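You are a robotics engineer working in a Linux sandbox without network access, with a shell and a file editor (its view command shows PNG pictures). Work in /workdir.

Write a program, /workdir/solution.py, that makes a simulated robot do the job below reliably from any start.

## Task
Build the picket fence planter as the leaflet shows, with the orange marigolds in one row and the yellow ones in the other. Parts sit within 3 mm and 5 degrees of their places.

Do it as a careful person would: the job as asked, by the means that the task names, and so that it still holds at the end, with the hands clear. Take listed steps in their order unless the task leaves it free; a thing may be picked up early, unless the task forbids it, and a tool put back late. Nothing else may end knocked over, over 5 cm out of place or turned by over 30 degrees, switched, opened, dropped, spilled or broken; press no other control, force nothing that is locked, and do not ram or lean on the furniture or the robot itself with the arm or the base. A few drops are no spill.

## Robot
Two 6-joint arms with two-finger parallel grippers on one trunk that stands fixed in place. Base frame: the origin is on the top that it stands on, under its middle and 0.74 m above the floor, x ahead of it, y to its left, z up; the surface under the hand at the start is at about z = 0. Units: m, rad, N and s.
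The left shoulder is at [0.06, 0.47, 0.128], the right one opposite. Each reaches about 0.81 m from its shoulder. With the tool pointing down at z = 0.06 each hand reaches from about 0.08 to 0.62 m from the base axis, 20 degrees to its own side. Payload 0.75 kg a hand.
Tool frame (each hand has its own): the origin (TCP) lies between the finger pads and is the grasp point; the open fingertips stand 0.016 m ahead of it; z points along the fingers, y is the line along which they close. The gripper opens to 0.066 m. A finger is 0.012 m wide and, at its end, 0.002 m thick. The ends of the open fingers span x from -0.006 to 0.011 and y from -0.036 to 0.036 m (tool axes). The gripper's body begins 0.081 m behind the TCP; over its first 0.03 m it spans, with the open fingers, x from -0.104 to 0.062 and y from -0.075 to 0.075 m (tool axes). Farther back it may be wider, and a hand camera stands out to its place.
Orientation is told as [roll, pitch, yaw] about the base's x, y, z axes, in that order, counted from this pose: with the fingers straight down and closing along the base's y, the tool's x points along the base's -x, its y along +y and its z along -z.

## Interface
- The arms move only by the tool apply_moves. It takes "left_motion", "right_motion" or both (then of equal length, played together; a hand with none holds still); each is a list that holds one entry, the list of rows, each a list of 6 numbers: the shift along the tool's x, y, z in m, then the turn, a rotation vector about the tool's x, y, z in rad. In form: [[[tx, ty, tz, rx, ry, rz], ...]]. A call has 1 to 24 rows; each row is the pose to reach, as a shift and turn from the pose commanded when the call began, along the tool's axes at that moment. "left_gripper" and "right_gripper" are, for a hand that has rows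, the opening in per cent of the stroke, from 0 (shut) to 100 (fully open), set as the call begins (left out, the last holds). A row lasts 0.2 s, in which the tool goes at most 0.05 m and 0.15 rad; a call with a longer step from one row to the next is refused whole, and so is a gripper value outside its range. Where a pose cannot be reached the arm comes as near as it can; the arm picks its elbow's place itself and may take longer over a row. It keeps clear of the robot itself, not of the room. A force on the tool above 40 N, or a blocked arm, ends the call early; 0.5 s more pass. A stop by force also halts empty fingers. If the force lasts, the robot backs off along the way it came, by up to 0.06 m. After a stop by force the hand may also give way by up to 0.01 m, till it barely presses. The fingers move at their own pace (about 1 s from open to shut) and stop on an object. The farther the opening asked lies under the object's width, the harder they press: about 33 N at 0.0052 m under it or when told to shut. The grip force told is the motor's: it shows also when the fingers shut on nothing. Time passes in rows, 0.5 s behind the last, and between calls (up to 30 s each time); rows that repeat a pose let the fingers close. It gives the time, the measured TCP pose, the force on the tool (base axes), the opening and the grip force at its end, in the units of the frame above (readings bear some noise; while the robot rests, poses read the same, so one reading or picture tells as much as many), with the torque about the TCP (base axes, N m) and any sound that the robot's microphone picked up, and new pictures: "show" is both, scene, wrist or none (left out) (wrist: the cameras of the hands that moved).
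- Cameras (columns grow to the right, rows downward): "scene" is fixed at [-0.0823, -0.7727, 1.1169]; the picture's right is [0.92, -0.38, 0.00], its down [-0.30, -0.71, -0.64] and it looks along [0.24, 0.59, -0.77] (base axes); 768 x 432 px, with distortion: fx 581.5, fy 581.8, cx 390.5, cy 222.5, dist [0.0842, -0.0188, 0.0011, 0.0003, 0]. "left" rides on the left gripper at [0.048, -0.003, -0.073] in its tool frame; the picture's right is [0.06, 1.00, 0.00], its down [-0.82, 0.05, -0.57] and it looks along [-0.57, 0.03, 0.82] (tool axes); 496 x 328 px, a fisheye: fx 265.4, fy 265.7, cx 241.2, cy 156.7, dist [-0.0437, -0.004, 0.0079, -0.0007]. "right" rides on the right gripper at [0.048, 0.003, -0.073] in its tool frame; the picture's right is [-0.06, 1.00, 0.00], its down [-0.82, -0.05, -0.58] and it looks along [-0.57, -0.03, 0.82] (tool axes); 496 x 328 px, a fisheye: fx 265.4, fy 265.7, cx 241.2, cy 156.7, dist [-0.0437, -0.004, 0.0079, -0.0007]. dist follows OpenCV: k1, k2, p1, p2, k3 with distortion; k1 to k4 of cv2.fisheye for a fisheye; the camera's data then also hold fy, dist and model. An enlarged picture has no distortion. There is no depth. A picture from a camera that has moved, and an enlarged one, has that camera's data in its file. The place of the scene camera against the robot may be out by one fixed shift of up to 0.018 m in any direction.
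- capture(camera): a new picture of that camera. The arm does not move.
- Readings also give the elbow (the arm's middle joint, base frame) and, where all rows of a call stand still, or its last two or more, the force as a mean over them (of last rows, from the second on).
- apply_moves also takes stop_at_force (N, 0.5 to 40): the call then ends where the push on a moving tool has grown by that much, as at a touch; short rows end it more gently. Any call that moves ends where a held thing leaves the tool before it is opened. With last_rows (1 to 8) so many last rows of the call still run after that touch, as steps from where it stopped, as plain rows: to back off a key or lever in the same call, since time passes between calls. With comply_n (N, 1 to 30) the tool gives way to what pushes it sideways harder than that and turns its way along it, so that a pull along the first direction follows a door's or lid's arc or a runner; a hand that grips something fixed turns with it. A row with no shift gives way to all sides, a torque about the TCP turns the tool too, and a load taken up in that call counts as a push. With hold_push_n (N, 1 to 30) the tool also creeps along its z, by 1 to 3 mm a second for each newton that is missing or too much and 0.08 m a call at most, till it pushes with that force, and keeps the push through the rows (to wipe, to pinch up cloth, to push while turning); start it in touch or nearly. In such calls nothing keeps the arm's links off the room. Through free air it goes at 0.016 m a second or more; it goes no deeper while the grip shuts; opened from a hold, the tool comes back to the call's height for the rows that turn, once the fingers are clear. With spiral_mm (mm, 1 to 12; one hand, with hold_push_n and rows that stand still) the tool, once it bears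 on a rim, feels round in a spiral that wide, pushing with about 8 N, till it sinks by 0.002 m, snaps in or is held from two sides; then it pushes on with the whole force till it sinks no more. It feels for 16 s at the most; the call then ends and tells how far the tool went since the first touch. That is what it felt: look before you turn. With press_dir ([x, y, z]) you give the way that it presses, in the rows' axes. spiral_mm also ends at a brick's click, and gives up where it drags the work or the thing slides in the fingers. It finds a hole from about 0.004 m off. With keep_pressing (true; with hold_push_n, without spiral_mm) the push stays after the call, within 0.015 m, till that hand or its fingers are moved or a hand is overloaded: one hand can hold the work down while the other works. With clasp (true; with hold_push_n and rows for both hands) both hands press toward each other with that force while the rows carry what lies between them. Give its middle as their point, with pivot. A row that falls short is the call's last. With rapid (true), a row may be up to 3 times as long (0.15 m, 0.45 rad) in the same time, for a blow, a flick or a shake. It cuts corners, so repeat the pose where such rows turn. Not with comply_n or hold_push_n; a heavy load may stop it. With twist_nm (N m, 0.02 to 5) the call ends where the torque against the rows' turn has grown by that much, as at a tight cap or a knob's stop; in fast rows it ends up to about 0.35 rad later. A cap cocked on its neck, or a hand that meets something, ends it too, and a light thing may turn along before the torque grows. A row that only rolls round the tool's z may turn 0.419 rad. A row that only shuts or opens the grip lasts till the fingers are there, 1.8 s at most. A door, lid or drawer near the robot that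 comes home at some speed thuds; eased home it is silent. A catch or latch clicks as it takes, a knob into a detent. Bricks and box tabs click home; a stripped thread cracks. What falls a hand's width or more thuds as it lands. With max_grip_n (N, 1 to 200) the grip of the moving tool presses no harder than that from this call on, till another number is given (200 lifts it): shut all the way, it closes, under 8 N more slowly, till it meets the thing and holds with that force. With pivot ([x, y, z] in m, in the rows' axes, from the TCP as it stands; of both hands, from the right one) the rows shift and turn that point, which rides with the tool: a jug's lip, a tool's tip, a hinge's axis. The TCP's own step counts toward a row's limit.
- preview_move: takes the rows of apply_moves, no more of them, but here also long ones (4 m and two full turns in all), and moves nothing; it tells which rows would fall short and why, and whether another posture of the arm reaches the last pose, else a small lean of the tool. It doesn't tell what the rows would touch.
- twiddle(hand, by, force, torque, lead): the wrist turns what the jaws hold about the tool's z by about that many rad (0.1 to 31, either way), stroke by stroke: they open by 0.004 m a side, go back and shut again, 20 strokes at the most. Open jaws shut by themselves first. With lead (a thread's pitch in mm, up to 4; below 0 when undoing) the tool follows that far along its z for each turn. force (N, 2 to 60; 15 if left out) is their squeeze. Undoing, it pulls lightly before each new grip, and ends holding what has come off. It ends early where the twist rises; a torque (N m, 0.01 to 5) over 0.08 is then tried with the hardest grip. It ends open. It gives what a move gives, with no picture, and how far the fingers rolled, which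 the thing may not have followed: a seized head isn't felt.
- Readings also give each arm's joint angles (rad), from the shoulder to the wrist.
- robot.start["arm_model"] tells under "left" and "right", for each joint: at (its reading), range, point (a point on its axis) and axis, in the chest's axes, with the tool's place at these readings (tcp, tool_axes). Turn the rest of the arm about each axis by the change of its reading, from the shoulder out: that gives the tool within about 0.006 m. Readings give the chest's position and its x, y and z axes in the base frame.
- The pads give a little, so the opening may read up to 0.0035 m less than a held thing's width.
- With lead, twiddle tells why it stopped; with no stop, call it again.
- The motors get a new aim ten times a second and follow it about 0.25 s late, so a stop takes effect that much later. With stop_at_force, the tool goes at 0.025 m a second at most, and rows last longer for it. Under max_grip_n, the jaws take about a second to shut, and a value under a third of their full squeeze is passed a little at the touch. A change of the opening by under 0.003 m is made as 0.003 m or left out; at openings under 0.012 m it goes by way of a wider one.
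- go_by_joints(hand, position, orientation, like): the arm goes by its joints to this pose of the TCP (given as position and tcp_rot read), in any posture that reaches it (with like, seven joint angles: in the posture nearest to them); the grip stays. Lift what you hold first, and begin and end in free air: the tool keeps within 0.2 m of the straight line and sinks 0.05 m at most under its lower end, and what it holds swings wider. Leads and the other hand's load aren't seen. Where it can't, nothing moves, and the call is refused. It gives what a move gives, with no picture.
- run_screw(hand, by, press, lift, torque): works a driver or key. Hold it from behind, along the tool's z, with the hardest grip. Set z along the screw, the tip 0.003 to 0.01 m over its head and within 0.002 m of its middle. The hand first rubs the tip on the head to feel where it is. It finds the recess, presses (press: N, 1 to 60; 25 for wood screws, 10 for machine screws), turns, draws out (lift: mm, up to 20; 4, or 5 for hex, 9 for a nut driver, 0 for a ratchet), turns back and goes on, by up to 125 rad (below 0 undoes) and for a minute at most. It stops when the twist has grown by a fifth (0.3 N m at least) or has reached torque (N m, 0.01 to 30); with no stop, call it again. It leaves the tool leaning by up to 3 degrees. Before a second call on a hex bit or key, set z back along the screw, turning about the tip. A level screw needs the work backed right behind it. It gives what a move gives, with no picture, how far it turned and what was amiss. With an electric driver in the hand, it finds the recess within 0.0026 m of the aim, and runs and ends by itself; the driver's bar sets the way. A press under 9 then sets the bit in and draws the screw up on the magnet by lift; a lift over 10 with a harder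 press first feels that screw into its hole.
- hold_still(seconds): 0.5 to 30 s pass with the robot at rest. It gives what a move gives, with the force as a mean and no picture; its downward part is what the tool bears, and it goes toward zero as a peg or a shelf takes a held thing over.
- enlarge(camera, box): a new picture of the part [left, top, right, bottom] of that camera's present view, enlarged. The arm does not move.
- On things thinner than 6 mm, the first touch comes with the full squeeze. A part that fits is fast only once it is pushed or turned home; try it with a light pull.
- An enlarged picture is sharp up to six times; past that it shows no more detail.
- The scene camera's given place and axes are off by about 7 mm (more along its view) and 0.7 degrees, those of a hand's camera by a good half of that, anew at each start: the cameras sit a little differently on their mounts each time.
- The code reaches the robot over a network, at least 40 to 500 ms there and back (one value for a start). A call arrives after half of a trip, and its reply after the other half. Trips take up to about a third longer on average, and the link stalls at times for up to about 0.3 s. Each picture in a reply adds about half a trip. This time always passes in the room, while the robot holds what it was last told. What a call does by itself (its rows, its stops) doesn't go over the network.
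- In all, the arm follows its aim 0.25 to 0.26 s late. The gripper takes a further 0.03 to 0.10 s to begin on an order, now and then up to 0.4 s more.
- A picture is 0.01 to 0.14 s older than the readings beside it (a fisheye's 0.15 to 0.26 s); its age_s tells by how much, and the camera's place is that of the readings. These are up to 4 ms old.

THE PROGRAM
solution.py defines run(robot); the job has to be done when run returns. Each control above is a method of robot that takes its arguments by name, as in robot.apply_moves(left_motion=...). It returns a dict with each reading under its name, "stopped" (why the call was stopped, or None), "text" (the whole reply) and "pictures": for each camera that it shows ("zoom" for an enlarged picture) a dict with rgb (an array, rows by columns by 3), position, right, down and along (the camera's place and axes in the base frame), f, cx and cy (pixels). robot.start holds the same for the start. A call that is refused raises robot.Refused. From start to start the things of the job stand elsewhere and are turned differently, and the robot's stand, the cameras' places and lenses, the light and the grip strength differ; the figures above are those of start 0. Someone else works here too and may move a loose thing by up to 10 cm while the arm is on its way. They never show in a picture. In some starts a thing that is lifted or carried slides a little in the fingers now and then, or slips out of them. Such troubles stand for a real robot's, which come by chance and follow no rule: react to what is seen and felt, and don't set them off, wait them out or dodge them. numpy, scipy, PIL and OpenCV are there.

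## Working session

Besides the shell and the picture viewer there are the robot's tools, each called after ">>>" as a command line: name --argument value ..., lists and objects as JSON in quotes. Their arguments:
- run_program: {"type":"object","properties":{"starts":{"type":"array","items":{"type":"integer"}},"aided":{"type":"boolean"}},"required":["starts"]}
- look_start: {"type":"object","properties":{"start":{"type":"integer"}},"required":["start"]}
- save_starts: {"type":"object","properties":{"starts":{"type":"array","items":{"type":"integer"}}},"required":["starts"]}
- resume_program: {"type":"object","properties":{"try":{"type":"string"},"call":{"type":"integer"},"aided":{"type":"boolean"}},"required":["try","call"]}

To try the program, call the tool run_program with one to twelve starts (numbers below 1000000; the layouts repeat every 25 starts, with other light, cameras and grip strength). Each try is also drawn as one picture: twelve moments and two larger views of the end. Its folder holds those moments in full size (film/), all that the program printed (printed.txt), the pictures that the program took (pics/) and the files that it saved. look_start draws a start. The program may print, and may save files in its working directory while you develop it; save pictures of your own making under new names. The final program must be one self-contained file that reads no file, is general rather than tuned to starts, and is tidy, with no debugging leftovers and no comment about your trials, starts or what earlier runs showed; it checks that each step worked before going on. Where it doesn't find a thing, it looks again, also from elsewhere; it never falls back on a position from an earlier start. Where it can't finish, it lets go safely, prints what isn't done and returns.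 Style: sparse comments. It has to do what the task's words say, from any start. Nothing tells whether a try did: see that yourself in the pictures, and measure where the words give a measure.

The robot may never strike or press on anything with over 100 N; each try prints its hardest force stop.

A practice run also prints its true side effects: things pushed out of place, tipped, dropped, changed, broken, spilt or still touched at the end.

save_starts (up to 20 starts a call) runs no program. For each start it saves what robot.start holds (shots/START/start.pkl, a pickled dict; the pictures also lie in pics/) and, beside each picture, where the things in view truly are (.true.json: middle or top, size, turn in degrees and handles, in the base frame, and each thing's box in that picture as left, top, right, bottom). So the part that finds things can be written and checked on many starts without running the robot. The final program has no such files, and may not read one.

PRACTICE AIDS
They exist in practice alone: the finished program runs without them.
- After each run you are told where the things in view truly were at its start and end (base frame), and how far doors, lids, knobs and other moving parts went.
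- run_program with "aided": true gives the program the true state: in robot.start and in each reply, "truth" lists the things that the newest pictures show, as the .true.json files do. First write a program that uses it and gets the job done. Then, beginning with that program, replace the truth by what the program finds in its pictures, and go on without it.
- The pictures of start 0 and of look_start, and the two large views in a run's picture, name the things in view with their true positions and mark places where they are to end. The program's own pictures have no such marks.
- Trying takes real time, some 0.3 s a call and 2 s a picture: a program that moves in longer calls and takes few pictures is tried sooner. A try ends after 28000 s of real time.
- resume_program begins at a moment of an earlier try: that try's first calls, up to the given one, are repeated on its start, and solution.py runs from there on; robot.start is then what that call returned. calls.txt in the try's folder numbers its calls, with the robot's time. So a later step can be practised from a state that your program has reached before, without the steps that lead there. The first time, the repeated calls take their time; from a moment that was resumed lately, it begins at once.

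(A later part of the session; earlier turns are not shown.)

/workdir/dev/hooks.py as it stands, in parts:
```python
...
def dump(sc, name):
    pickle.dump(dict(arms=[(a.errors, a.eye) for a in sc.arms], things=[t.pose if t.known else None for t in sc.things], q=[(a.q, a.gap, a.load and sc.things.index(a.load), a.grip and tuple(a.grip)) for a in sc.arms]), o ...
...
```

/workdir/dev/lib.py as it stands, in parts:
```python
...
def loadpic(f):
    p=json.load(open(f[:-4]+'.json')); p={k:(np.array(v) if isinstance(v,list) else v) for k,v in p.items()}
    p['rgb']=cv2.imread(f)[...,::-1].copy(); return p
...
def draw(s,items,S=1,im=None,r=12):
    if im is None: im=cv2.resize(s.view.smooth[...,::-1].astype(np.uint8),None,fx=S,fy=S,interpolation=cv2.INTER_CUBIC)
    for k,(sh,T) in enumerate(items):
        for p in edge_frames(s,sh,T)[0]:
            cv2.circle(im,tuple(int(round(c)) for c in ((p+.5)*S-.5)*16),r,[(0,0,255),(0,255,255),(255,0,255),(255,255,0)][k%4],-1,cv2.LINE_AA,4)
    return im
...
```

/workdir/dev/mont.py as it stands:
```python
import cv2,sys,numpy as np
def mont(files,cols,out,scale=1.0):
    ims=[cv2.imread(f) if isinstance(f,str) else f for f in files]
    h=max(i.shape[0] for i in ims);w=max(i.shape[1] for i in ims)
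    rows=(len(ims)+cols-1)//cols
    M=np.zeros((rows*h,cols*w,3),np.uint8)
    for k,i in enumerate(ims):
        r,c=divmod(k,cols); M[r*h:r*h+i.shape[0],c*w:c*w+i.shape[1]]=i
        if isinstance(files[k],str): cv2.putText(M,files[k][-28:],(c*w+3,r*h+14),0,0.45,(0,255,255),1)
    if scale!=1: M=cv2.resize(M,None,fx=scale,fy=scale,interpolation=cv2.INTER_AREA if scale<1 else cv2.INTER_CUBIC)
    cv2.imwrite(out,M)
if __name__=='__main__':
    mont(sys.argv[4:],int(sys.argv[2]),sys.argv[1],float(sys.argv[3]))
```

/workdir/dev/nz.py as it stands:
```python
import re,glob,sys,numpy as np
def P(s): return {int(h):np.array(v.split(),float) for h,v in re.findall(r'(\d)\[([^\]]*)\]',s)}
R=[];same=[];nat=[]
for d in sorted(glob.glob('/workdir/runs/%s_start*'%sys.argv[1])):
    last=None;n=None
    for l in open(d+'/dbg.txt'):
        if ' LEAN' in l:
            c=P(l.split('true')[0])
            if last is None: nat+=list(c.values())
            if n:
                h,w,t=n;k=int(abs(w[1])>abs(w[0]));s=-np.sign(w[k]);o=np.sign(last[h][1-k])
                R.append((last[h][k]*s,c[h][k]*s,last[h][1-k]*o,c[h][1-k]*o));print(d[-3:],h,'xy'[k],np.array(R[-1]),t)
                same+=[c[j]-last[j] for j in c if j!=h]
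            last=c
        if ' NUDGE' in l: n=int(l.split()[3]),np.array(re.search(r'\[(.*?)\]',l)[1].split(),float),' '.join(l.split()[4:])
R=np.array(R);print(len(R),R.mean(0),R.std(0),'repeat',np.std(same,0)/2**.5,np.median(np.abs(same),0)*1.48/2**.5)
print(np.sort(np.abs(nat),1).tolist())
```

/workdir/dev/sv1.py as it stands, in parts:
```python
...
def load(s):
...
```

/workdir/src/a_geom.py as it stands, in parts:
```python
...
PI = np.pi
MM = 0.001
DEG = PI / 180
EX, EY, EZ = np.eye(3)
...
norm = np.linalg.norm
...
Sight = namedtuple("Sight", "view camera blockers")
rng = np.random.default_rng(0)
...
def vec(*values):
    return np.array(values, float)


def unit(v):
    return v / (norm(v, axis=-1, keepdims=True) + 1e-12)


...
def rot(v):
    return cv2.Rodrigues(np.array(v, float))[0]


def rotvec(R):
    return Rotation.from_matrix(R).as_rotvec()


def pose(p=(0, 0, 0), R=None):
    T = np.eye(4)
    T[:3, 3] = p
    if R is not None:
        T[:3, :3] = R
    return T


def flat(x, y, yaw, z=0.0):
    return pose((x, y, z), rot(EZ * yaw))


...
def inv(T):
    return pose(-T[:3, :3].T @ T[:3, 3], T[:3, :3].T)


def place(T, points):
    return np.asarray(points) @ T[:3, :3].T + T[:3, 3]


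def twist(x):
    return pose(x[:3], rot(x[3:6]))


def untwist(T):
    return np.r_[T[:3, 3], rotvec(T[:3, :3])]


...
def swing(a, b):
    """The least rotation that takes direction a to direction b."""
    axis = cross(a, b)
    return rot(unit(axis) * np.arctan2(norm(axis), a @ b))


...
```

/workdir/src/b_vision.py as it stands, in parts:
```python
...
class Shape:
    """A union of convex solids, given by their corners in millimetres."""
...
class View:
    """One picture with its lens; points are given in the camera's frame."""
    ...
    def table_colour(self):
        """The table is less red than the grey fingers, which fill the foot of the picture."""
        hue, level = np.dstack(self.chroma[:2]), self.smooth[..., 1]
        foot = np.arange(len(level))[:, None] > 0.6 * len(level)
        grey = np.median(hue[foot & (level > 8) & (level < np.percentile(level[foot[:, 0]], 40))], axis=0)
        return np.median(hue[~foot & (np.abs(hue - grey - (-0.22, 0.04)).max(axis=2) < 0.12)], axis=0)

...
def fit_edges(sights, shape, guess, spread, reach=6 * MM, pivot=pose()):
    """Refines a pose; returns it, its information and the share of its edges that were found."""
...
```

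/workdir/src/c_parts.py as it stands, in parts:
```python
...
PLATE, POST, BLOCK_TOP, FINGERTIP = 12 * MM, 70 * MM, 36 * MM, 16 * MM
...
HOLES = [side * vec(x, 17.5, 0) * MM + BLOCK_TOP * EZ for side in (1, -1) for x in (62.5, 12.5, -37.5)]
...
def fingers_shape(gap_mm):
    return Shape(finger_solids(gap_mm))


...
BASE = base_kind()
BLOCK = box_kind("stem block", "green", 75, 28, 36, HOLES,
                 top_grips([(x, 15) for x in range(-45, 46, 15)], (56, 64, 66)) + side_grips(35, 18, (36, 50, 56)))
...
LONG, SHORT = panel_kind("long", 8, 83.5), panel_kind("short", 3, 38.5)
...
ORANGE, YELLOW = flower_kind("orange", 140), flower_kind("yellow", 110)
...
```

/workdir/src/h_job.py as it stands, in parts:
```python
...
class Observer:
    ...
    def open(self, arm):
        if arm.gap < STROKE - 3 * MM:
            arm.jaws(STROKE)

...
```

```bash
cd /workdir; cat dev/lib.py | cut -c1-220; sed -n 644,680p solution.py; ls runs/039_start177/pics | head -8; nproc
```

```text
import os; os.environ["OPENBLAS_NUM_THREADS"]="1"
import sys,json,pickle,glob,os,time
sys.path.insert(0,'/workdir/dev')
for _f in sorted(glob.glob('/workdir/src/*.py')): exec(compile(open(_f).read(),_f,'exec'))
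from mont import mont
from scipy.optimize import least_squares
np.set_printoptions(precision=4,suppress=True,linewidth=200)
def loadpic(f):
    p=json.load(open(f[:-4]+'.json')); p={k:(np.array(v) if isinstance(v,list) else v) for k,v in p.items()}
    p['rgb']=cv2.imread(f)[...,::-1].copy(); return p
def loadlog(d):
    out=[];f=open(d+'/log.pkl','rb')
    while True:
        try: out.append(pickle.load(f))
        except EOFError: return out
def rd(r,h): return pose(r[h+'_position'],Rotation.from_euler('xyz',r[h+'_tcp_rot']).as_matrix()@DOWN)
def draw(s,items,S=1,im=None,r=12):
    if im is None: im=cv2.resize(s.view.smooth[...,::-1].astype(np.uint8),None,fx=S,fy=S,interpolation=cv2.INTER_CUBIC)
    for k,(sh,T) in enumerate(items):
        for p in edge_frames(s,sh,T)[0]:
            cv2.circle(im,tuple(int(round(c)) for c in ((p+.5)*S-.5)*16),r,[(0,0,255),(0,255,255),(255,0,255),(255,255,0)][k%4],-1,cv2.LINE_AA,4)
    return im
def picfiles(d):
    """call number -> picture file"""
    calls=[int(l.split()[0]) for l in open(d+'/calls.txt') if l.split()[-1] in('enlarge','capture')]
    F=[f for f in sorted(glob.glob(d+'/pics/*.png'),key=lambda f:int(os.path.basename(f).split('_')[0])) if not os.path.basename(f).startswith('000_')]
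    return dict(zip(calls,F))
    def __init__(self, call, start, name):
        self.call, self.name = call, name
        self.side = 1 if name == "left" else -1
        self.chain = Chain(start["arm_model"][name], np.round(start["chest position"], 3))
        self.load = self.grip = self.haven = None
        self.read(start)
        self.command = pose(self.reading[:3, 3], DOWN)
        self.trim, self.adrift, self.setbacks = self.TRIM, False, 0
        self.friction = np.array([(1.5, 18, 9, 1.5, 2.5, 1.5), (1.5, 11, 7, 1.5, 2.5, 1.5)]) * 1e-3
        view = View(start["pictures"][name])
        self.cast, self.lens = view.table_colour(), view
        self.told_mount = inv(self.reading) @ view.told
        self.eye = shifted(self.told_mount, -2.6 * MM * EX)
        self.calibrate(np.zeros(18))

    def read(self, reply):
        turn = Rotation.from_euler("xyz", reply[self.name + "_tcp_rot"]).as_matrix()
        self.reading = pose(reply[self.name + "_position"], turn @ DOWN)
        self.gap, self.joints = reply[self.name + "_finger_gap"], list(reply[self.name + "_joint angles"])
        self.q = self.chain.inverse(self.reading)
        elbow, wrist, _ = self.chain.links(self.q)
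        torques = cross(np.array(reply[self.name + "_wrist_force"]), wrist - [self.chain.shoulder, elbow])
        self.windup = np.r_[0, torques @ heading(self.q[0] + PI / 2) / self.STIFFNESS, 0, 0, 0]

    def calibrate(self, errors):
        self.errors, self.offsets = errors, errors[6:12]
        self.stand = pose(self.chain.shoulder) @ twist(errors[:6]) @ pose(-self.chain.shoulder)
        self.mount = self.told_mount @ twist(errors[12:])
        self.to_tool = self.mount @ inv(self.eye)
        self.undo = inv(self.stand), inv(self.to_tool)

    def tool(self, q):
        return self.stand @ self.chain.forward(q + self.offsets) @ self.to_tool

    @property
    def pose(self):
        return self.tool(self.q)
000_left.json
000_left.png
000_right.json
000_right.png
000_scene.json
000_scene.png
004_zoom.json
004_zoom.png
2
```

```bash
cd /workdir/dev; sed -i 's/^go(D)$/if __name__=="__main__": go(D)/' m39.py; cat > endfit.py <<'E'
"""Measures the finished planter from the last pictures of a try."""
from lib import *
SEATS=[(LONG,flat(0,y*MM,0,PLATE)) for y in (42,-42)]+[(SHORT,flat(x*MM,0,PI/2,PLATE)) for x in (87,-87)]
WHOLE=Shape([s/MM for s in BASE.shape.solids]+[place(T,s)/MM for k,T in SEATS for s in k.shape.solids])
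EYE=pose((.0454,0,-.073),rot(rotvec(np.column_stack([(0,1,0),(-.82,0,-.572),(-.572,0,.82)]))))
def measure(d,row,n=4,show=None):
    p,yb,yk,f=row;P=np.array(p.split(),float).reshape(-1,2)*MM;F=np.array(f.split(),float).reshape(-1,3)*MM
    B=flat(*P[[0,2,3,4,5]].mean(0),yk*DEG);K=pose(PLATE*EZ);fl=[]
    for c in place(inv(B),F):
        k=ORANGE if c[2]>.075 else YELLOW;h=min(range(6),key=lambda i:norm((HOLES[i]-c)[:2]))
        piv=HOLES[h]*(1,1,0)+(PLATE+.018)*EZ;ax=unit(c-piv);fl.append([k,h,pose(piv-.018*ax,swing(EZ,ax))])
    cast=View(loadpic(d+'/pics/000_left.png')).table_colour()
    files=sorted(glob.glob(d+'/pics/*_zoom.png'),key=lambda f:int(os.path.basename(f).split('_')[0]))[-n:]
    def sight(v,cam,skip):
        bl=[(fingers_shape(66),cam@inv(EYE),4*MM)]+[(k.hull,T,.8*MM) for i,(k,h,T) in enumerate(fl) if i not in skip]
        if 'p' not in skip: bl+=[(k.hull,T,.8*MM) for k,T in SEATS]
        if 'b' not in skip: bl+=[(BASE.hull,pose(),.8*MM)]
        if 'k' not in skip: bl+=[(BLOCK.hull,K,.8*MM)]
        return Sight(v,cam,bl)
    V=[];sh=[]
    for fn in files:
        v=View(loadpic(fn),cast);c0=inv(B)@v.told;best=None
        for t in range(40):
            cam=c0@twist(rng.normal(size=6)*vec(.004,.004,.004,.035,.035,.03)*(t>0))
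            for sp,re in((vec(.003,.003,.005,.025,.025,.025),16*MM),(vec(.002,.002,.002,.008,.008,.008),5*MM)):
                g=fit_edges([sight(v,cam,['p','b'])],WHOLE,pose(),sp,re,cam);cam=inv(g.pose)@cam
            for _ in range(3):
                g=fit_edges([sight(v,cam,['b'])],BASE.shape,pose(),(3*MM,.02),0);cam=inv(g.pose)@cam
            if best is None or g.share>best[0]: best=(g.share,cam)
            if best[0]>.62 and t>0 or best[0]>.5 and t>8: break
        sh.append(best[0])
        if best[0]>.45: V.append((v,best[1]))
    for _ in range(3):
        g=fit_edges([sight(v,c,['k']) for v,c in V],BLOCK.shape,K,vec(MM,MM,.1*MM,.001,.001,.01),0);K=g.pose
    out=[]
    for it in range(3):
        out=[]
        for i,(k,h,T) in enumerate(fl):
            q=fit_edges([sight(v,c,[i]) for v,c in V],k.shape,T,vec(.7*MM,.7*MM,MM,.02,.02,1e-4),0 if it else 4*MM,pose(.018*EZ));fl[i][2]=q.pose
            mid=place(q.pose,(k.shape.heart+.0135)/2*EZ)
            out.append(dict(o=k is ORANGE,h=h,blk=(place(inv(K),mid)-HOLES[h])[:2]/MM,base=(mid-HOLES[h])[:2]/MM,slope=q.pose[:2,2]/DEG,
                            piv=(place(inv(K)@q.pose,.018*EZ)-HOLES[h])[:2]/MM,truth=(place(inv(B),F[i])-HOLES[h])[:2]/MM,share=q.share))
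    if show: mont([draw(sight(v,c,[*range(6),'b','k']),[(k.shape,T) for k,h,T in fl]+[(BASE.shape,pose()),(BLOCK.shape,K)],r=8) for v,c in V],2,show,1.3)
    return out,sh,untwist(K)*1000,g.share
if __name__=='__main__':
    D=__import__('m'+str(int(sys.argv[1]))).D
    for s in map(int,sys.argv[2:]):
        d='/workdir/runs/%s_start%d'%(sys.argv[1],s);r=measure(d,D[s],show='/tmp/ef%d.png'%s);pickle.dump(r,open('/tmp/ef%d.pkl'%s,'wb'))
        print(s,'base shares',np.round(r[1],2),'block',r[2][[0,1,5]].round(1),'%.2f'%r[3])
        for o in sorted(r[0],key=lambda o:-o['o']):
            print('   ','OY'[not o['o']],o['h'],'vs block',o['blk'].round(1),'%.2f'%norm(o['blk']),' vs base %.2f'%norm(o['base']),' tilt',o['slope'].round(1),'%.1f'%norm(o['slope']),' pivot',o['piv'].round(1),' minus truth',(o['base']-o['truth']).round(1),'%.2f'%o['share'],flush=True)
E
(timeout 560 python endfit.py 039 177 167 168 169 170 171 > /tmp/a.txt 2>&1 &  timeout 560 python endfit.py 039 166 172 173 174 175 176 > /tmp/b.txt 2>&1; wait); cat /tmp/a.txt /tmp/b.txt
```

```text
177 base shares [0.69 0.62 0.56 0.75] block [-0.9 -0.9  1.3] 0.77
    O 5 vs block [-2.9  0.4] 2.96  vs base 3.84  tilt [-2.5  0.1] 2.5  pivot [-0.7  0.3]  minus truth [-0.3 -0.6] 0.77
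    O 3 vs block [-2.9 -0.9] 3.03  vs base 4.21  tilt [-3.5 -1.6] 3.8  pivot [0.3 0.6]  minus truth [0.2 0.7] 0.68
    O 4 vs block [ 2.1 -1.7] 2.75  vs base 2.91  tilt [ 2.8 -1.5] 3.2  pivot [-0.4 -0.4]  minus truth [-0.1  0.4] 0.83
    Y 0 vs block [-1.7  1.8] 2.45  vs base 2.81  tilt [-2.7  3. ] 4.0  pivot [ 0.  -0.2]  minus truth [ 0. -0.] 0.76
    Y 1 vs block [-1.9 -1.6] 2.51  vs base 3.78  tilt [-2.6 -3.4] 4.3  pivot [-0.2  0.6]  minus truth [-0.1  0.7] 0.75
    Y 2 vs block [ 1.6 -0.3] 1.61  vs base 1.40  tilt [ 3.  -1.3] 3.3  pivot [-0.4  0.5]  minus truth [-0.4  0.2] 0.75
167 base shares [0.71 0.81 0.64 0.8 ] block [ 0.1 -0.3 -3.8] 0.82
    O 3 vs block [2.1 0.7] 2.24  vs base 2.21  tilt [ 3.2 -0.7] 3.2  pivot [-0.8  1.3]  minus truth [-0.1  0.5] 0.70
    O 4 vs block [2.7 0.1] 2.74  vs base 2.72  tilt [ 3.1 -0.8] 3.2  pivot [-0.1  0.8]  minus truth [ 0.3 -0.1] 0.68
    O 5 vs block [-2.4  0.8] 2.57  vs base 2.48  tilt [-3.2  0.4] 3.3  pivot [0.5 0.5]  minus truth [0.6 0.5] 0.80
    Y 2 vs block [-1.5 -1.9] 2.43  vs base 2.48  tilt [-2.5 -2.7] 3.7  pivot [ 0.1 -0.1]  minus truth [ 0.3 -0.1] 0.79
    Y 0 vs block [-1.6 -1.5] 2.18  vs base 2.51  tilt [-2.4 -3. ] 3.9  pivot [-0.   0.5]  minus truth [0.5 1. ] 0.77
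    Y 1 vs block [ 0.9 -1.9] 2.13  vs base 2.50  tilt [ 0.4 -3.2] 3.2  pivot [0.6 0.1]  minus truth [0.4 0.6] 0.76
168 base shares [0.72 0.7  0.6  0.66] block [-0.  -0.5  9.5] 0.71
    O 0 vs block [ 1.4 -2.1] 2.54  vs base 2.38  tilt [ 0.9 -2.5] 2.7  pivot [0.6 0.1]  minus truth [-0.2  0.1] 0.73
    O 2 vs block [-2.8 -0.9] 2.98  vs base 3.52  tilt [-2.   1.2] 2.3  pivot [-1. -2.]  minus truth [-0.8 -0.9] 0.66
    O 1 vs block [-2.7 -0.5] 2.75  vs base 3.03  tilt [-2.5  0.8] 2.6  pivot [-0.4 -1.3]  minus truth [-0.9 -0.3] 0.63
    Y 5 vs block [-2.4  1.7] 2.97  vs base 2.76  tilt [-2.3  3.3] 4.1  pivot [-0.9 -0.4]  minus truth [-0.8 -0.2] 0.70
    Y 3 vs block [ 2.  -1.9] 2.76  vs base 3.69  tilt [ 2.8 -2.7] 3.9  pivot [ 0.2 -0.1]  minus truth [-0.2 -0.7] 0.75
    Y 4 vs block [1.8 0.9] 2.00  vs base 1.94  tilt [3.8 2. ] 4.3  pivot [-0.7 -0.4]  minus truth [-0.4 -0.7] 0.71
169 base shares [0.74 0.64 0.46 0.61] block [ 0.5 -0.8 -5.9] 0.70
    O 5 vs block [-2.7  0.2] 2.68  vs base 2.43  tilt [-2.3 -0.2] 2.3  pivot [-0.6  0.3]  minus truth [-0.6 -1.1] 0.55
    O 3 vs block [-3.3  0.1] 3.30  vs base 2.92  tilt [-2.3 -0.5] 2.3  pivot [-1.3  0.5]  minus truth [-0.8  0.7] 0.64
    O 4 vs block [ 3.  -0.5] 3.05  vs base 3.61  tilt [ 3.2 -1.6] 3.6  pivot [0.1 0.9]  minus truth [-0.2  0.1] 0.59
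    Y 2 vs block [1.7 0.1] 1.68  vs base 2.34  tilt [ 3.1 -0.7] 3.2  pivot [-0.4  0.6]  minus truth [-0.5  0.2] 0.66
    Y 0 vs block [-1.9 -0.4] 1.92  vs base 2.02  tilt [-2.6 -0.7] 2.7  pivot [-0.2  0. ]  minus truth [ 0.1 -0. ] 0.60
    Y 1 vs block [ 1.8 -1.3] 2.23  vs base 3.25  tilt [ 3.7 -3.3] 4.9  pivot [-0.6  0.8]  minus truth [-1.   0.1] 0.62
170 base shares [0.68 0.59 0.74 0.68] block [-0.3  0.5  4.9] 0.64
    O 2 vs block [-2.8 -1.3] 3.12  vs base 3.41  tilt [-3.3 -1.2] 3.5  pivot [ 0.2 -0.3]  minus truth [-0.1  0.2] 0.67
    O 1 vs block [-2.6 -0. ] 2.57  vs base 3.01  tilt [-2.9  0.5] 2.9  pivot [ 0.  -0.5]  minus truth [0.1 0.2] 0.76
    O 0 vs block [ 2.8 -1.6] 3.21  vs base 2.54  tilt [ 3.3 -1.2] 3.5  pivot [-0.2 -0.6]  minus truth [0.3 0.1] 0.65
    Y 3 vs block [ 1.6 -1.5] 2.15  vs base 1.90  tilt [ 3.7 -3.1] 4.8  pivot [-0.8  0.5]  minus truth [0.  0.5] 0.67
    Y 5 vs block [-1.1  1.8] 2.11  vs base 2.76  tilt [-0.5  2.7] 2.8  pivot [-0.8  0. ]  minus truth [0.4 0.4] 0.74
    Y 4 vs block [-2.   1.9] 2.82  vs base 3.25  tilt [-3.1  2.3] 3.8  pivot [-0.1  0.4]  minus truth [-0.5  0.8] 0.71
171 base shares [0.8  0.68 0.61 0.62] block [0.2 0.6 2.1] 0.69
    O 0 vs block [-3.  -0.8] 3.11  vs base 2.77  tilt [-2.6 -0.3] 2.6  pivot [-0.6 -0.5]  minus truth [ 0.3 -0.5] 0.68
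    O 1 vs block [2.6 0.3] 2.67  vs base 3.03  tilt [ 2.9 -0.4] 2.9  pivot [0.1 0.7]  minus truth [0.  0.1] 0.62
    O 2 vs block [-2.8  0.1] 2.83  vs base 2.67  tilt [-3.1  1.3] 3.4  pivot [ 0.  -1.1]  minus truth [ 0.6 -0.2] 0.65
    Y 3 vs block [2.  1.3] 2.39  vs base 2.90  tilt [3.  3.3] 4.5  pivot [ 0.1 -0.9]  minus truth [ 0.3 -0.4] 0.71
    Y 5 vs block [-1.9 -0.1] 1.87  vs base 1.68  tilt [-3.2 -0.3] 3.2  pivot [0.2 0.1]  minus truth [0.3 0.1] 0.74
    Y 4 vs block [-1.3  1.6] 2.10  vs base 2.43  tilt [-2.3  3.1] 3.8  pivot [ 0.2 -0.4]  minus truth [-0.1  0.4] 0.77
166 base shares [0.62 0.55 0.63 0.68] block [0.4 0.9 0.5] 0.73
    O 5 vs block [-2.4 -0.6] 2.47  vs base 2.05  tilt [-3.2 -0.3] 3.2  pivot [ 0.5 -0.3]  minus truth [-0.2 -0.5] 0.66
    O 3 vs block [2.3 3.1] 3.83  vs base 4.78  tilt [0.7 2.4] 2.5  pivot [1.6 0.9]  minus truth [ 0.7 -0. ] 0.65
    O 4 vs block [ 0.8 -2.7] 2.82  vs base 2.14  tilt [-0.1 -3.2] 3.2  pivot [0.9 0.2]  minus truth [-0.5 -0.5] 0.67
    Y 1 vs block [-1.  -2.3] 2.55  vs base 1.55  tilt [ 0.2 -3.3] 3.3  pivot [-1.2 -0.2]  minus truth [-0.1  0.1] 0.70
    Y 2 vs block [ 1.1 -1.5] 1.91  vs base 1.63  tilt [-0.6 -2.9] 2.9  pivot [1.5 0.3]  minus truth [ 0.2 -0.2] 0.65
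    Y 0 vs block [ 1.3 -2.7] 3.04  vs base 2.46  tilt [ 3.1 -1.7] 3.5  pivot [-0.7 -1.6]  minus truth [-0.1 -0.9] 0.66
172 base shares [0.64 0.71 0.63 0.63] block [ 0.9 -0.7  0.6] 0.62
    O 5 vs block [ 2.6 -0.4] 2.67  vs base 3.69  tilt [ 2.9 -0.7] 3.0  pivot [-0.   0.3]  minus truth [-0.4 -0.7] 0.67
    O 4 vs block [-1.   2.8] 3.01  vs base 2.21  tilt [-0.4  3. ] 3.0  pivot [-0.6  0.2]  minus truth [-0.  -0.1] 0.68
    O 3 vs block [-2.5 -1.2] 2.76  vs base 2.44  tilt [-2.9  0.1] 2.9  pivot [ 0.1 -1.3]  minus truth [-0.3 -1.2] 0.72
    Y 0 vs block [2.  2.5] 3.22  vs base 3.49  tilt [2.6 2.5] 3.6  pivot [0.3 0.9]  minus truth [0.3 1. ] 0.68
    Y 1 vs block [-1.1 -2.1] 2.35  vs base 2.70  tilt [-0.5 -3.1] 3.2  pivot [-0.8  0. ]  minus truth [-0.7 -0.4] 0.72
    Y 2 vs block [-0.9 -1.9] 2.13  vs base 2.57  tilt [ 0.1 -2.9] 2.9  pivot [-1. -0.]  minus truth [-0.9 -0.5] 0.70
173 base shares [0.76 0.56 0.69 0.71] block [  0.6   0.1 -16.3] 0.68
    O 5 vs block [-2.3  0. ] 2.34  vs base 1.99  tilt [-2.7 -0.4] 2.8  pivot [0.2 0.5]  minus truth [ 0.5 -0.3] 0.58
    O 3 vs block [-3.1  0.9] 3.21  vs base 3.38  tilt [-2.8 -0.2] 2.8  pivot [-0.5  1.1]  minus truth [-0.1  1.7] 0.67
    O 4 vs block [ 2.7 -0.8] 2.79  vs base 3.10  tilt [2.4 1. ] 2.6  pivot [ 0.6 -1.7]  minus truth [-0.5  0.2] 0.61
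    Y 0 vs block [-1.1 -1.4] 1.74  vs base 2.24  tilt [-0.1 -3.7] 3.7  pivot [-1.  1.]  minus truth [ 0.4 -0.1] 0.54
    Y 1 vs block [-1.1 -2.2] 2.44  vs base 2.24  tilt [-1.9 -2.7] 3.3  pivot [ 0.1 -0.4]  minus truth [ 0.5 -0.4] 0.58
    Y 2 vs block [ 1.1 -0.8] 1.38  vs base 2.05  tilt [ 3.2 -2.6] 4.1  pivot [-1.   0.8]  minus truth [-0.3  1.4] 0.64
174 base shares [0.66 0.61 0.6  0.6 ] block [-0.8 -0.3 13. ] 0.79
    O 5 vs block [ 2.5 -0.4] 2.55  vs base 2.00  tilt [2.8 1.6] 3.2  pivot [-0.  -1.8]  minus truth [0.3 0.1] 0.77
    O 4 vs block [-2.6 -0.3] 2.66  vs base 3.30  tilt [-3.1 -1.5] 3.4  pivot [0.2 0.9]  minus truth [-0.5  1.1] 0.73
    O 3 vs block [-2.7 -0.7] 2.77  vs base 3.73  tilt [-3. -0.] 3.0  pivot [ 0.1 -0.7]  minus truth [-0.3  0.3] 0.78
    Y 2 vs block [1.4 0.8] 1.58  vs base 0.39  tilt [1.  3.4] 3.5  pivot [ 0.7 -1.5]  minus truth [-0.  -0.9] 0.77
    Y 0 vs block [-1.7 -1.7] 2.42  vs base 2.99  tilt [-3.2 -3.4] 4.7  pivot [0.4 0.4]  minus truth [-0.1  1.2] 0.71
    Y 1 vs block [-0.9 -2.2] 2.40  vs base 3.08  tilt [-1.6 -2.2] 2.7  pivot [ 0.1 -0.9]  minus truth [ 0.3 -0.5] 0.76
175 base shares [0.74 0.75 0.55 0.76] block [-0.4 -0.9  5.4] 0.71
    O 5 vs block [-2.7 -1. ] 2.93  vs base 3.49  tilt [-2.6  0.1] 2.6  pivot [-0.3 -1.1]  minus truth [-0.5  0.1] 0.75
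    O 4 vs block [2.4 0.3] 2.40  vs base 2.18  tilt [ 2.9 -0.5] 2.9  pivot [-0.2  0.7]  minus truth [-0.3 -0. ] 0.72
    O 3 vs block [-2.7 -0. ] 2.72  vs base 3.27  tilt [-3.5 -0.2] 3.5  pivot [0.4 0.1]  minus truth [-0.3 -0.5] 0.67
    Y 0 vs block [-1.5  1. ] 1.77  vs base 2.03  tilt [-3.4  2.2] 4.0  pivot [ 0.7 -0.4]  minus truth [-0.1 -0.1] 0.75
    Y 2 vs block [-1.8  0.4] 1.86  vs base 2.40  tilt [-2.8  1.5] 3.2  pivot [-0.  -0.5]  minus truth [-0.1 -0.1] 0.80
    Y 1 vs block [ 1.6 -1.7] 2.35  vs base 2.73  tilt [ 2.7 -2.4] 3.6  pivot [-0.1 -0.2]  minus truth [ 0.3 -0.3] 0.72
176 base shares [0.73 0.62 0.79 0.69] block [-0.9  0.5 -2.3] 0.65
    O 4 vs block [2.2 0.6] 2.29  vs base 1.66  tilt [2.5 0.7] 2.5  pivot [-0. -0.]  minus truth [0.3 0.5] 0.66
    O 3 vs block [-2.7 -0.7] 2.76  vs base 3.69  tilt [-2.9  0.5] 2.9  pivot [-0.1 -1.1]  minus truth [0.5 1.2] 0.60
    O 5 vs block [ 0.8 -1.7] 1.92  vs base 1.29  tilt [ 0.1 -2.6] 2.6  pivot [0.7 0.6]  minus truth [-0.   1.3] 0.67
    Y 0 vs block [-1.8 -1.6] 2.43  vs base 3.02  tilt [-3.4 -2.4] 4.2  pivot [0.3 0. ]  minus truth [1.  0.3] 0.74
    Y 2 vs block [ 1.7 -1.7] 2.41  vs base 1.34  tilt [ 3.1 -2. ] 3.7  pivot [-0.4 -0.4]  minus truth [0.7 0.8] 0.66
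    Y 1 vs block [1.9 1.7] 2.52  vs base 2.37  tilt [2.8 3.7] 4.6  pivot [ 0.1 -0.7]  minus truth [0.8 0.3] 0.71
```

```bash
cd /workdir/dev; cmp ../solution.py ../old/solution_039.py && echo same; cat > endsum.py <<'E'
import pickle,sys,numpy as np
np.set_printoptions(precision=2,suppress=True)
A=[];Y=[]
for s in map(int,sys.argv[1:]):
    out,sh,K,_=pickle.load(open('/tmp/ef%d.pkl'%s,'rb'));r={True:[],False:[]};tilt=[]
    for o in out:
        heart,mid=(126.5,70) if o['o'] else (96.5,55)
        head=o['piv']+np.radians(o['slope'])*(heart-18);m=head*(mid-18)/(heart-18)
        t=o['truth']-(o['base']-o['blk']);k=np.abs(m).argmax();sg=np.sign(m)
        (A if o['o'] else Y).append([abs(m[k]),abs(m[1-k]),t[k]*sg[k],t[1-k]*sg[1-k]]);r[o['o']].append((np.linalg.norm(m),abs(m[1-k])))
        tilt.append(np.degrees(np.linalg.norm(head)/(heart-18)))
    O=np.array(r[True]);print(s,'orange',O[:,0],'sideways part',O[:,1],'yellow',np.array(r[False])[:,0],'max tilt %.1f'%max(tilt))
for n,X in(('orange',np.array(A)),('yellow',np.array(Y))):
    print(n,'main part: pictures %.2f sd %.2f | reported %.2f sd %.2f | sideways: residual mean %.2f sd %.2f'%(X[:,0].mean(),X[:,0].std(),X[:,2].mean(),X[:,2].std(),(X[:,3]-X[:,1]).mean(),(X[:,3]-X[:,1]).std()))
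E
python endsum.py $(seq 166 177)
```

```text
same
166 orange [2.69 2.97 2.8 ] sideways part [0.41 1.45 0.31] yellow [2.26 1.74 2.51] max tilt 3.9
167 orange [2.51 2.81 2.76] sideways part [0.02 0.3  0.57] yellow [2.4  2.35 2.08] max tilt 3.7
168 orange [2.47 2.29 2.47] sideways part [1.1 0.1 0.1] yellow [2.75 2.64 2.43] max tilt 4.3
169 orange [2.39 2.68 3.09] sideways part [0.02 0.16 0.97] yellow [1.85 1.84 2.72] max tilt 4.2
170 orange [3.15 2.6  3.17] sideways part [1.24 0.19 1.32] yellow [2.66 1.89 2.62] max tilt 4.1
171 orange [2.72 2.64 2.89] sideways part [0.52 0.05 0.69] yellow [2.63 1.98 2.29] max tilt 4.1
172 orange [2.68 2.88 2.61] sideways part [0.5  0.7  0.51] yellow [2.76 2.15 1.92] max tilt 4.3
173 orange [2.41 2.8  2.44] sideways part [0.16 0.35 0.09] yellow [1.97 2.25 2.05] max tilt 3.5
174 orange [2.59 2.86 2.75] sideways part [0.55 0.88 0.36] yellow [1.79 2.75 2.05] max tilt 4.3
175 orange [2.6  2.52 2.96] sideways part [0.46 0.1  0.1 ] yellow [2.22 1.95 2.31] max tilt 3.6
176 orange [2.29 2.66 2.09] sideways part [0.59 0.11 0.43] yellow [2.57 2.39 2.76] max tilt 4.3
177 orange [2.59 3.26 2.8 ] sideways part [0.22 1.2  1.52] yellow [2.53 2.63 1.87] max tilt 4.1
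orange main part: pictures 2.61 sd 0.22 | reported 2.61 sd 0.43 | sideways: residual mean -0.06 sd 0.66
yellow main part: pictures 1.89 sd 0.15 | reported 1.83 sd 0.49 | sideways: residual mean 0.09 sd 0.44
```

```bash
cd /workdir/dev; python nz.py 038; grep -l LEAN *.py; ls -t *.py | head -8; cat x9.py | cut -c1-300; diff <(cat ../src/*.py) ../solution.py && echo src-same; tail -25 ../runs/038_start160/solution.py | cut -c1-260
```

```text
156 3 y [6.7 0.9 6.6 7.4] right cost 0.0 way [0. 1.] by 3.8 [0.1 0.3 0.4 0.6 3.1 3.1 6.1 6.4] sh 0.65 fit072.jpg
156 4 y [6.7 0.3 5.3 5.1] right cost 0.0 way [0. 1.] by 3.8 [0.1 0.1 0. 0.1 1.7 3.5 6.5 6.6] sh 0.72 fit085.jpg
157 3 y [ 6.  -1.1  6.   6.4] right cost 0.0 way [0. 1.] by 3.8 [-0. -0. -0.1 -0.1 1.1 3.7 3.8 6.4 6.5] sh 0.74 fit073.jpg
157 4 y [6.  2.2 4.3 5.5] right cost 0.0 way [0. 1.] by 4.1 [-0. 0. -0.3 1.1 1.2 4.5 4.6] sh 0.65 fit085.jpg
157 5 y [ 5.6 -0.2  5.9  6. ] right cost 0.1 way [0. 1.] by 3.8 [0. 0.1 0.2 0.3 0.7 3.4 6.3 6.4] sh 0.70 fit098.jpg
158 5 y [6.5 0.5 5.1 5.1] left cost 0.0 way [0. 1.] by 3.8 [-0.1 0.2 0. 0.8 2. 6.9 6.8] sh 0.91 fit067.jpg
158 4 y [6.9 1.  3.6 4.2] left cost 0.0 way [0. 1.] by 4.9 [0.3 0.3 0.3 0.3 3.1 6.7 6.7] sh 0.89 fit079.jpg
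158 3 y [6.8 2.6 6.7 6.6] left cost 0.1 way [0. 1.] by 3.8 [-0.6 -0.4 -0.5 0. 0.3 3.9 3.9] sh 0.88 fit091.jpg
159 3 y [5.8 0.7 5.5 5.3] right cost 0.0 way [-0. 1.] by 3.8 [-0. -0.1 0. -0. -0.1 1.6 5. 4.9] sh 0.63 fit070.jpg
159 5 y [ 6.3 -0.7  5.7  5.6] left cost 0.0 way [ 0. -1.] by 3.8 [ 0. -0.1 -0. -0. 1.9 6.5 6.4] sh 0.63 fit082.jpg
160 3 y [6.6 1.  5.3 5.2] right cost 0.0 way [-0. 1.] by 3.8 [-0. 0.1 0.2 0.1 0.4 1.9 5.6 5.5] sh 0.78 fit077.jpg
160 4 y [7.4 2.9 5.7 5.8] right cost 0.0 way [-0. 1.] by 3.8 [0.1 0.1 0.3 1.3 3.1 5.7 5.7] sh 0.64 fit089.jpg
160 5 y [7.2 0.2 4.3 5.4] right cost 0.0 way [-0. 1.] by 4.1 [-0.1 -0. 0. 0. 1.5 6.2 6.1] sh 0.60 fit101.jpg
161 0 y [6.  0.8 6.2 6.1] right cost 0.0 way [-0. -1.] by 3.8 [0.2 0.2 0.2 0.2 0.2 1.3 5. 5.1] sh 0.70 fit070.jpg
161 1 y [5.5 5.8 5.4 5.4] right cost 0.0 way [0. 1.] by 3.8 [0.5 0.1 0.2 0.2 1.3 3.9 0. ] sh 0.83 fit082.jpg
161 1 y [ 5.8 -0.3  5.4  5.6] right cost 0.0 way [0. 1.] by 3.8 [-0.1 -0.1 0. -0. 0.7 2. 5.5 5.3] sh 0.89 fit095.jpg
161 2 y [6.9 0.9 5.7 5.8] left cost 0.0 way [-0. -1.] by 3.8 [0.5 0.5 0.5 0.6 0.5 3.2 6.4 6.5] sh 0.89 fit108.jpg
162 0 y [4.6 1.4 5.8 6.4] right cost 0.0 way [ 0. -1.] by 3.8 [0.1 0.3 0.2 0.3 0.3 4.6 4.7] sh 0.83 fit073.jpg
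162 1 y [ 5.8 -0.6  4.5  5.3] right cost 0.0 way [-0. 1.] by 3.8 [ 0. -0.1 -0.2 -0.1 2. 6.6 6.6] sh 0.56 fit085.jpg
162 2 y [ 5.8 -0.7  5.7  5.4] right cost 0.0 way [ 0. -1.] by 3.8 [ 0. -0. -0. 0.6 0.7 2.6 6.6 6.6] sh 0.66 fit098.jpg
163 0 y [6.8 1.3 5.1 5. ] right cost 0.0 way [-0. -1.] by 3.8 [-0.1 0.1 -0.1 0.6 1.7 5.6 5.7] sh 0.57 fit069.jpg
163 1 y [6.  0.5 5.4 5.8] right cost 0.0 way [-0. -1.] by 3.8 [-0.2 -0.3 -0.2 -0.2 1.6 5.5 5.6] sh 0.86 fit081.jpg
163 2 y [5.6 1.2 5.2 4.9] left cost 0.0 way [-0. -1.] by 3.8 [-0.1 -0.1 -0.1 4. 4. ] sh 0.90 fit091.jpg
164 4 y [ 4.3 -2.2  4.5  5.2] right cost 0.0 way [ 0. -1.] by 3.8 [ 0. 0.1 -0. -0.1 1.7 1.9 6.6 6.6] sh 0.71 fit081.jpg
164 5 y [4.4 1.  5.3 4.9] right cost 0.0 way [-0. 1.] by 3.8 [0.5 0.4 0.3 0.1 2.2 4. 4.1] sh 0.71 fit093.jpg
165 3 y [5.5 1.5 5.9 5.9] right cost 0.0 way [-0. -1.] by 3.8 [0.2 0.3 0.3 0.3 0.3 4.3 4.3] sh 0.70 fit072.jpg
165 4 y [ 6.8 -0.1  5.8  5.9] right cost 0.0 way [0. 1.] by 3.8 [0. 0.3 0.3 0.8 0.8 3.6 7.6 7.6] sh 0.62 fit085.jpg
165 3 y [ 5.5 -0.3  5.7  5.8] right cost 0.0 way [-0. -1.] by 3.8 [ 0.1 0. 0. -0. -0. 1.4 6.3 6.4] sh 0.82 fit098.jpg
28 [6.06428571 0.73214286 5.41428571 5.60714286] [0.7824934  1.46361919 0.67966078 0.61813578] repeat [0.21097139 0.5184587 ] [0.20930361 0.20930361]
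[[6.6, 6.7], [5.4, 6.2], [1.4, 5.0], [6.0, 6.0], [4.2, 6.2], [5.8, 6.0], [6.2, 6.7], [3.6, 6.6], [5.1, 6.5], [5.5, 5.8], [1.7, 5.5], [5.6, 5.7], [5.3, 6.6], [5.5, 7.1], [4.0, 6.5], [6.0, 6.2], [5.4, 5.5], [5.6, 6.1], [4.6, 5.8], [4.5, 5.9], [5.3, 5.7], [5.1, 6.8], [5.5, 5.9], [5.3, 5.4], [0.1, 5.3], [4.3, 4.5], [4.4, 5.5], [5.5, 5.9], [6.0, 6.3], [1.5, 5.4]]
nz.py
x3.py
x9.py
endsum.py
endfit.py
m39.py
x9.py
x3.py
mkx.py
nz.py
m33.py
def _tru(s):
    T=s.scene.robot.capture(camera='scene').get('truth',[]) if 'truth' in s.scene.robot.start else []
    for a in ('left','right')*bool(T): T=T+s.scene.robot.capture(camera=a).get('truth',[])
    b=[t for t in T if t['name']=='stem block']
    if not b: return
    B=nearest(flat(*b[0]['centre'][:2],b[0]['yaw']*DEG),HALF_TURNS,s.scene.block.pose);o={}
    for t in T:
        if 'mari' in t['name'] and t['tilt']<20 and t['size'][2]>.12:
            p=place(inv(B),t['centre']);k=int(np.argmin([norm((p-h)[:2]) for h in HOLES]))
            o[k]='%d%s%s'%(k,((p-HOLES[k])[:2]*1000).round(1),t['tilt'])
    return ' '.join(v for k,v in sorted(o.items()))
def _hole(s,f): return int(np.argmin([norm((place(inv(s.scene.block.pose),f.pose[:3,3])-h)[:2]) for h in HOLES]))
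_ck=Observer.check
def _ck2(s,w,placed,move=False):
    _ck(s,w,placed,move)
    if move: dbg('LEAN' if len(placed)==3 else 'FINAL',' '.join(sorted('%d%s'%(_hole(s,f),(head_offset(f,q)*1000).round(1)) for f,q in placed if f.kind is ORANGE)),'true',_tru(s))
Observer.check=_ck2
_nd=Builder.nudge;_hs=Builder.head_shift;_N=[]
def _hs2(s,n):
    _S['fits']=[];sg=s.scene.sight;got=[];s.scene.sight=lambda *a:got.append(sg(*a)) or got[-1]
    try: r=_hs(s,n)
    finally: del s.scene.sight;f=_S['fits'][-1];tag=_save(got,n.flower.kind.shape,f.pose)
    _N.append((r*1000,f.share));_S['tag']=tag;return r
Builder.head_shift=_hs2
def _nd2(s,n):
    _N.clear();a=n.arm;j=a.jaws
    def jaws(o,*f):
        last=o==STROKE and len(_N)>2
        j(o,*f)
        if last: s.head_shift(n)
    a.jaws=jaws
    try: _nd(s,n)
    finally: del a.jaws
    dbg('NUDGE',_hole(s,n.flower),n.arm.name,'cost %.1f way'%n.cost,(n.way@s.scene.block.pose[:3,:3])[:2].round(1),'by %.1f'%(1000*n.travel),np.round(np.array(_N)[2:,0]-_N[1][0],1),'sh %.2f'%np.array(_N)[:,1].min(),_S['tag'])
Builder.nudge=_nd2

import base64
_BLOB="gASVLRAAAAAAAAB9lCiMBGFybXOUXZQojBZudW1weS5fY29yZS5tdWx0aWFycmF5lIwMX3JlY29uc3RydWN0lJOUjAVudW1weZSMB25kYXJyYXmUk5RLAIWUQwFilIeUUpQoSwFLEoWUaAaMBWR0eXBllJOUjAJmOJSJiIeUUpQoSwOMATyUTk5OSv////9K/////0sAdJRiiUOQxqZtLBBsQj8VqJ0hB0FnPy7V9+eJrEg/gpipMnW9eL/gXeJPS16Av0O598K1H3E/96v3wrUfcT+1cGfOiXWIP
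def run(robot):
    robot.start['pictures']={c:robot.capture(camera=c)['pictures'][c] for c in ('left','right')}
    b=Builder(Rec(robot));sc=b.scene;S=pickle.loads(base64.b64decode(_BLOB));b.calibrated=True
    Scene.adjust=lambda *a:None
    for a,(e,eye) in zip(sc.arms,S['arms']): a.eye=eye;a.calibrate(e)
    for t,T in zip(sc.things,S['things']):
        if T is not None: t.put(T)
    for a in sc.arms: a.command=a.reading;a.realign()
    try: b.advance()
    except Exception: print(traceback.format_exc()[-500:])
    b.leave()
src-same
    return ' '.join(v for k,v in sorted(o.items()))
def _hole(s,f): return int(np.argmin([norm((place(inv(s.scene.block.pose),f.pose[:3,3])-h)[:2]) for h in HOLES]))
_ck=Observer.check
def _ck2(s,w,placed,move=False):
    _ck(s,w,placed,move)
    if move: dbg('LEAN' if len(placed)==3 else 'FINAL',' '.join(sorted('%d%s'%(_hole(s,f),(head_offset(f,q)*1000).round(1)) for f,q in placed if f.kind is ORANGE)),'true',_tru(s))
Observer.check=_ck2
_nd=Builder.nudge;_hs=Builder.head_shift;_N=[]
def _hs2(s,n):
    _S['fits']=[];sg=s.scene.sight;got=[];s.scene.sight=lambda *a:got.append(sg(*a)) or got[-1]
    try: r=_hs(s,n)
    finally: del s.scene.sight;f=_S['fits'][-1];tag=_save(got,n.flower.kind.shape,f.pose)
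    _N.append((r*1000,f.share));_S['tag']=tag;return r
Builder.head_shift=_hs2
def _nd2(s,n):
    _N.clear();a=n.arm;j=a.jaws
    def jaws(o,*f):
        last=o==STROKE and len(_N)>2
        j(o,*f)
        if last: s.head_shift(n)
    a.jaws=jaws
    try: _nd(s,n)
    finally: del a.jaws
    dbg('NUDGE',_hole(s,n.flower),n.arm.name,'cost %.1f way'%n.cost,(n.way@s.scene.block.pose[:3,:3])[:2].round(1),'by %.1f'%(1000*n.travel),np.round(np.array(_N)[2:,0]-_N[1][0],1),'sh %.2f'%np.array(_N)[:,1].min(),_S['tag'])
Builder.nudge=_nd2
```

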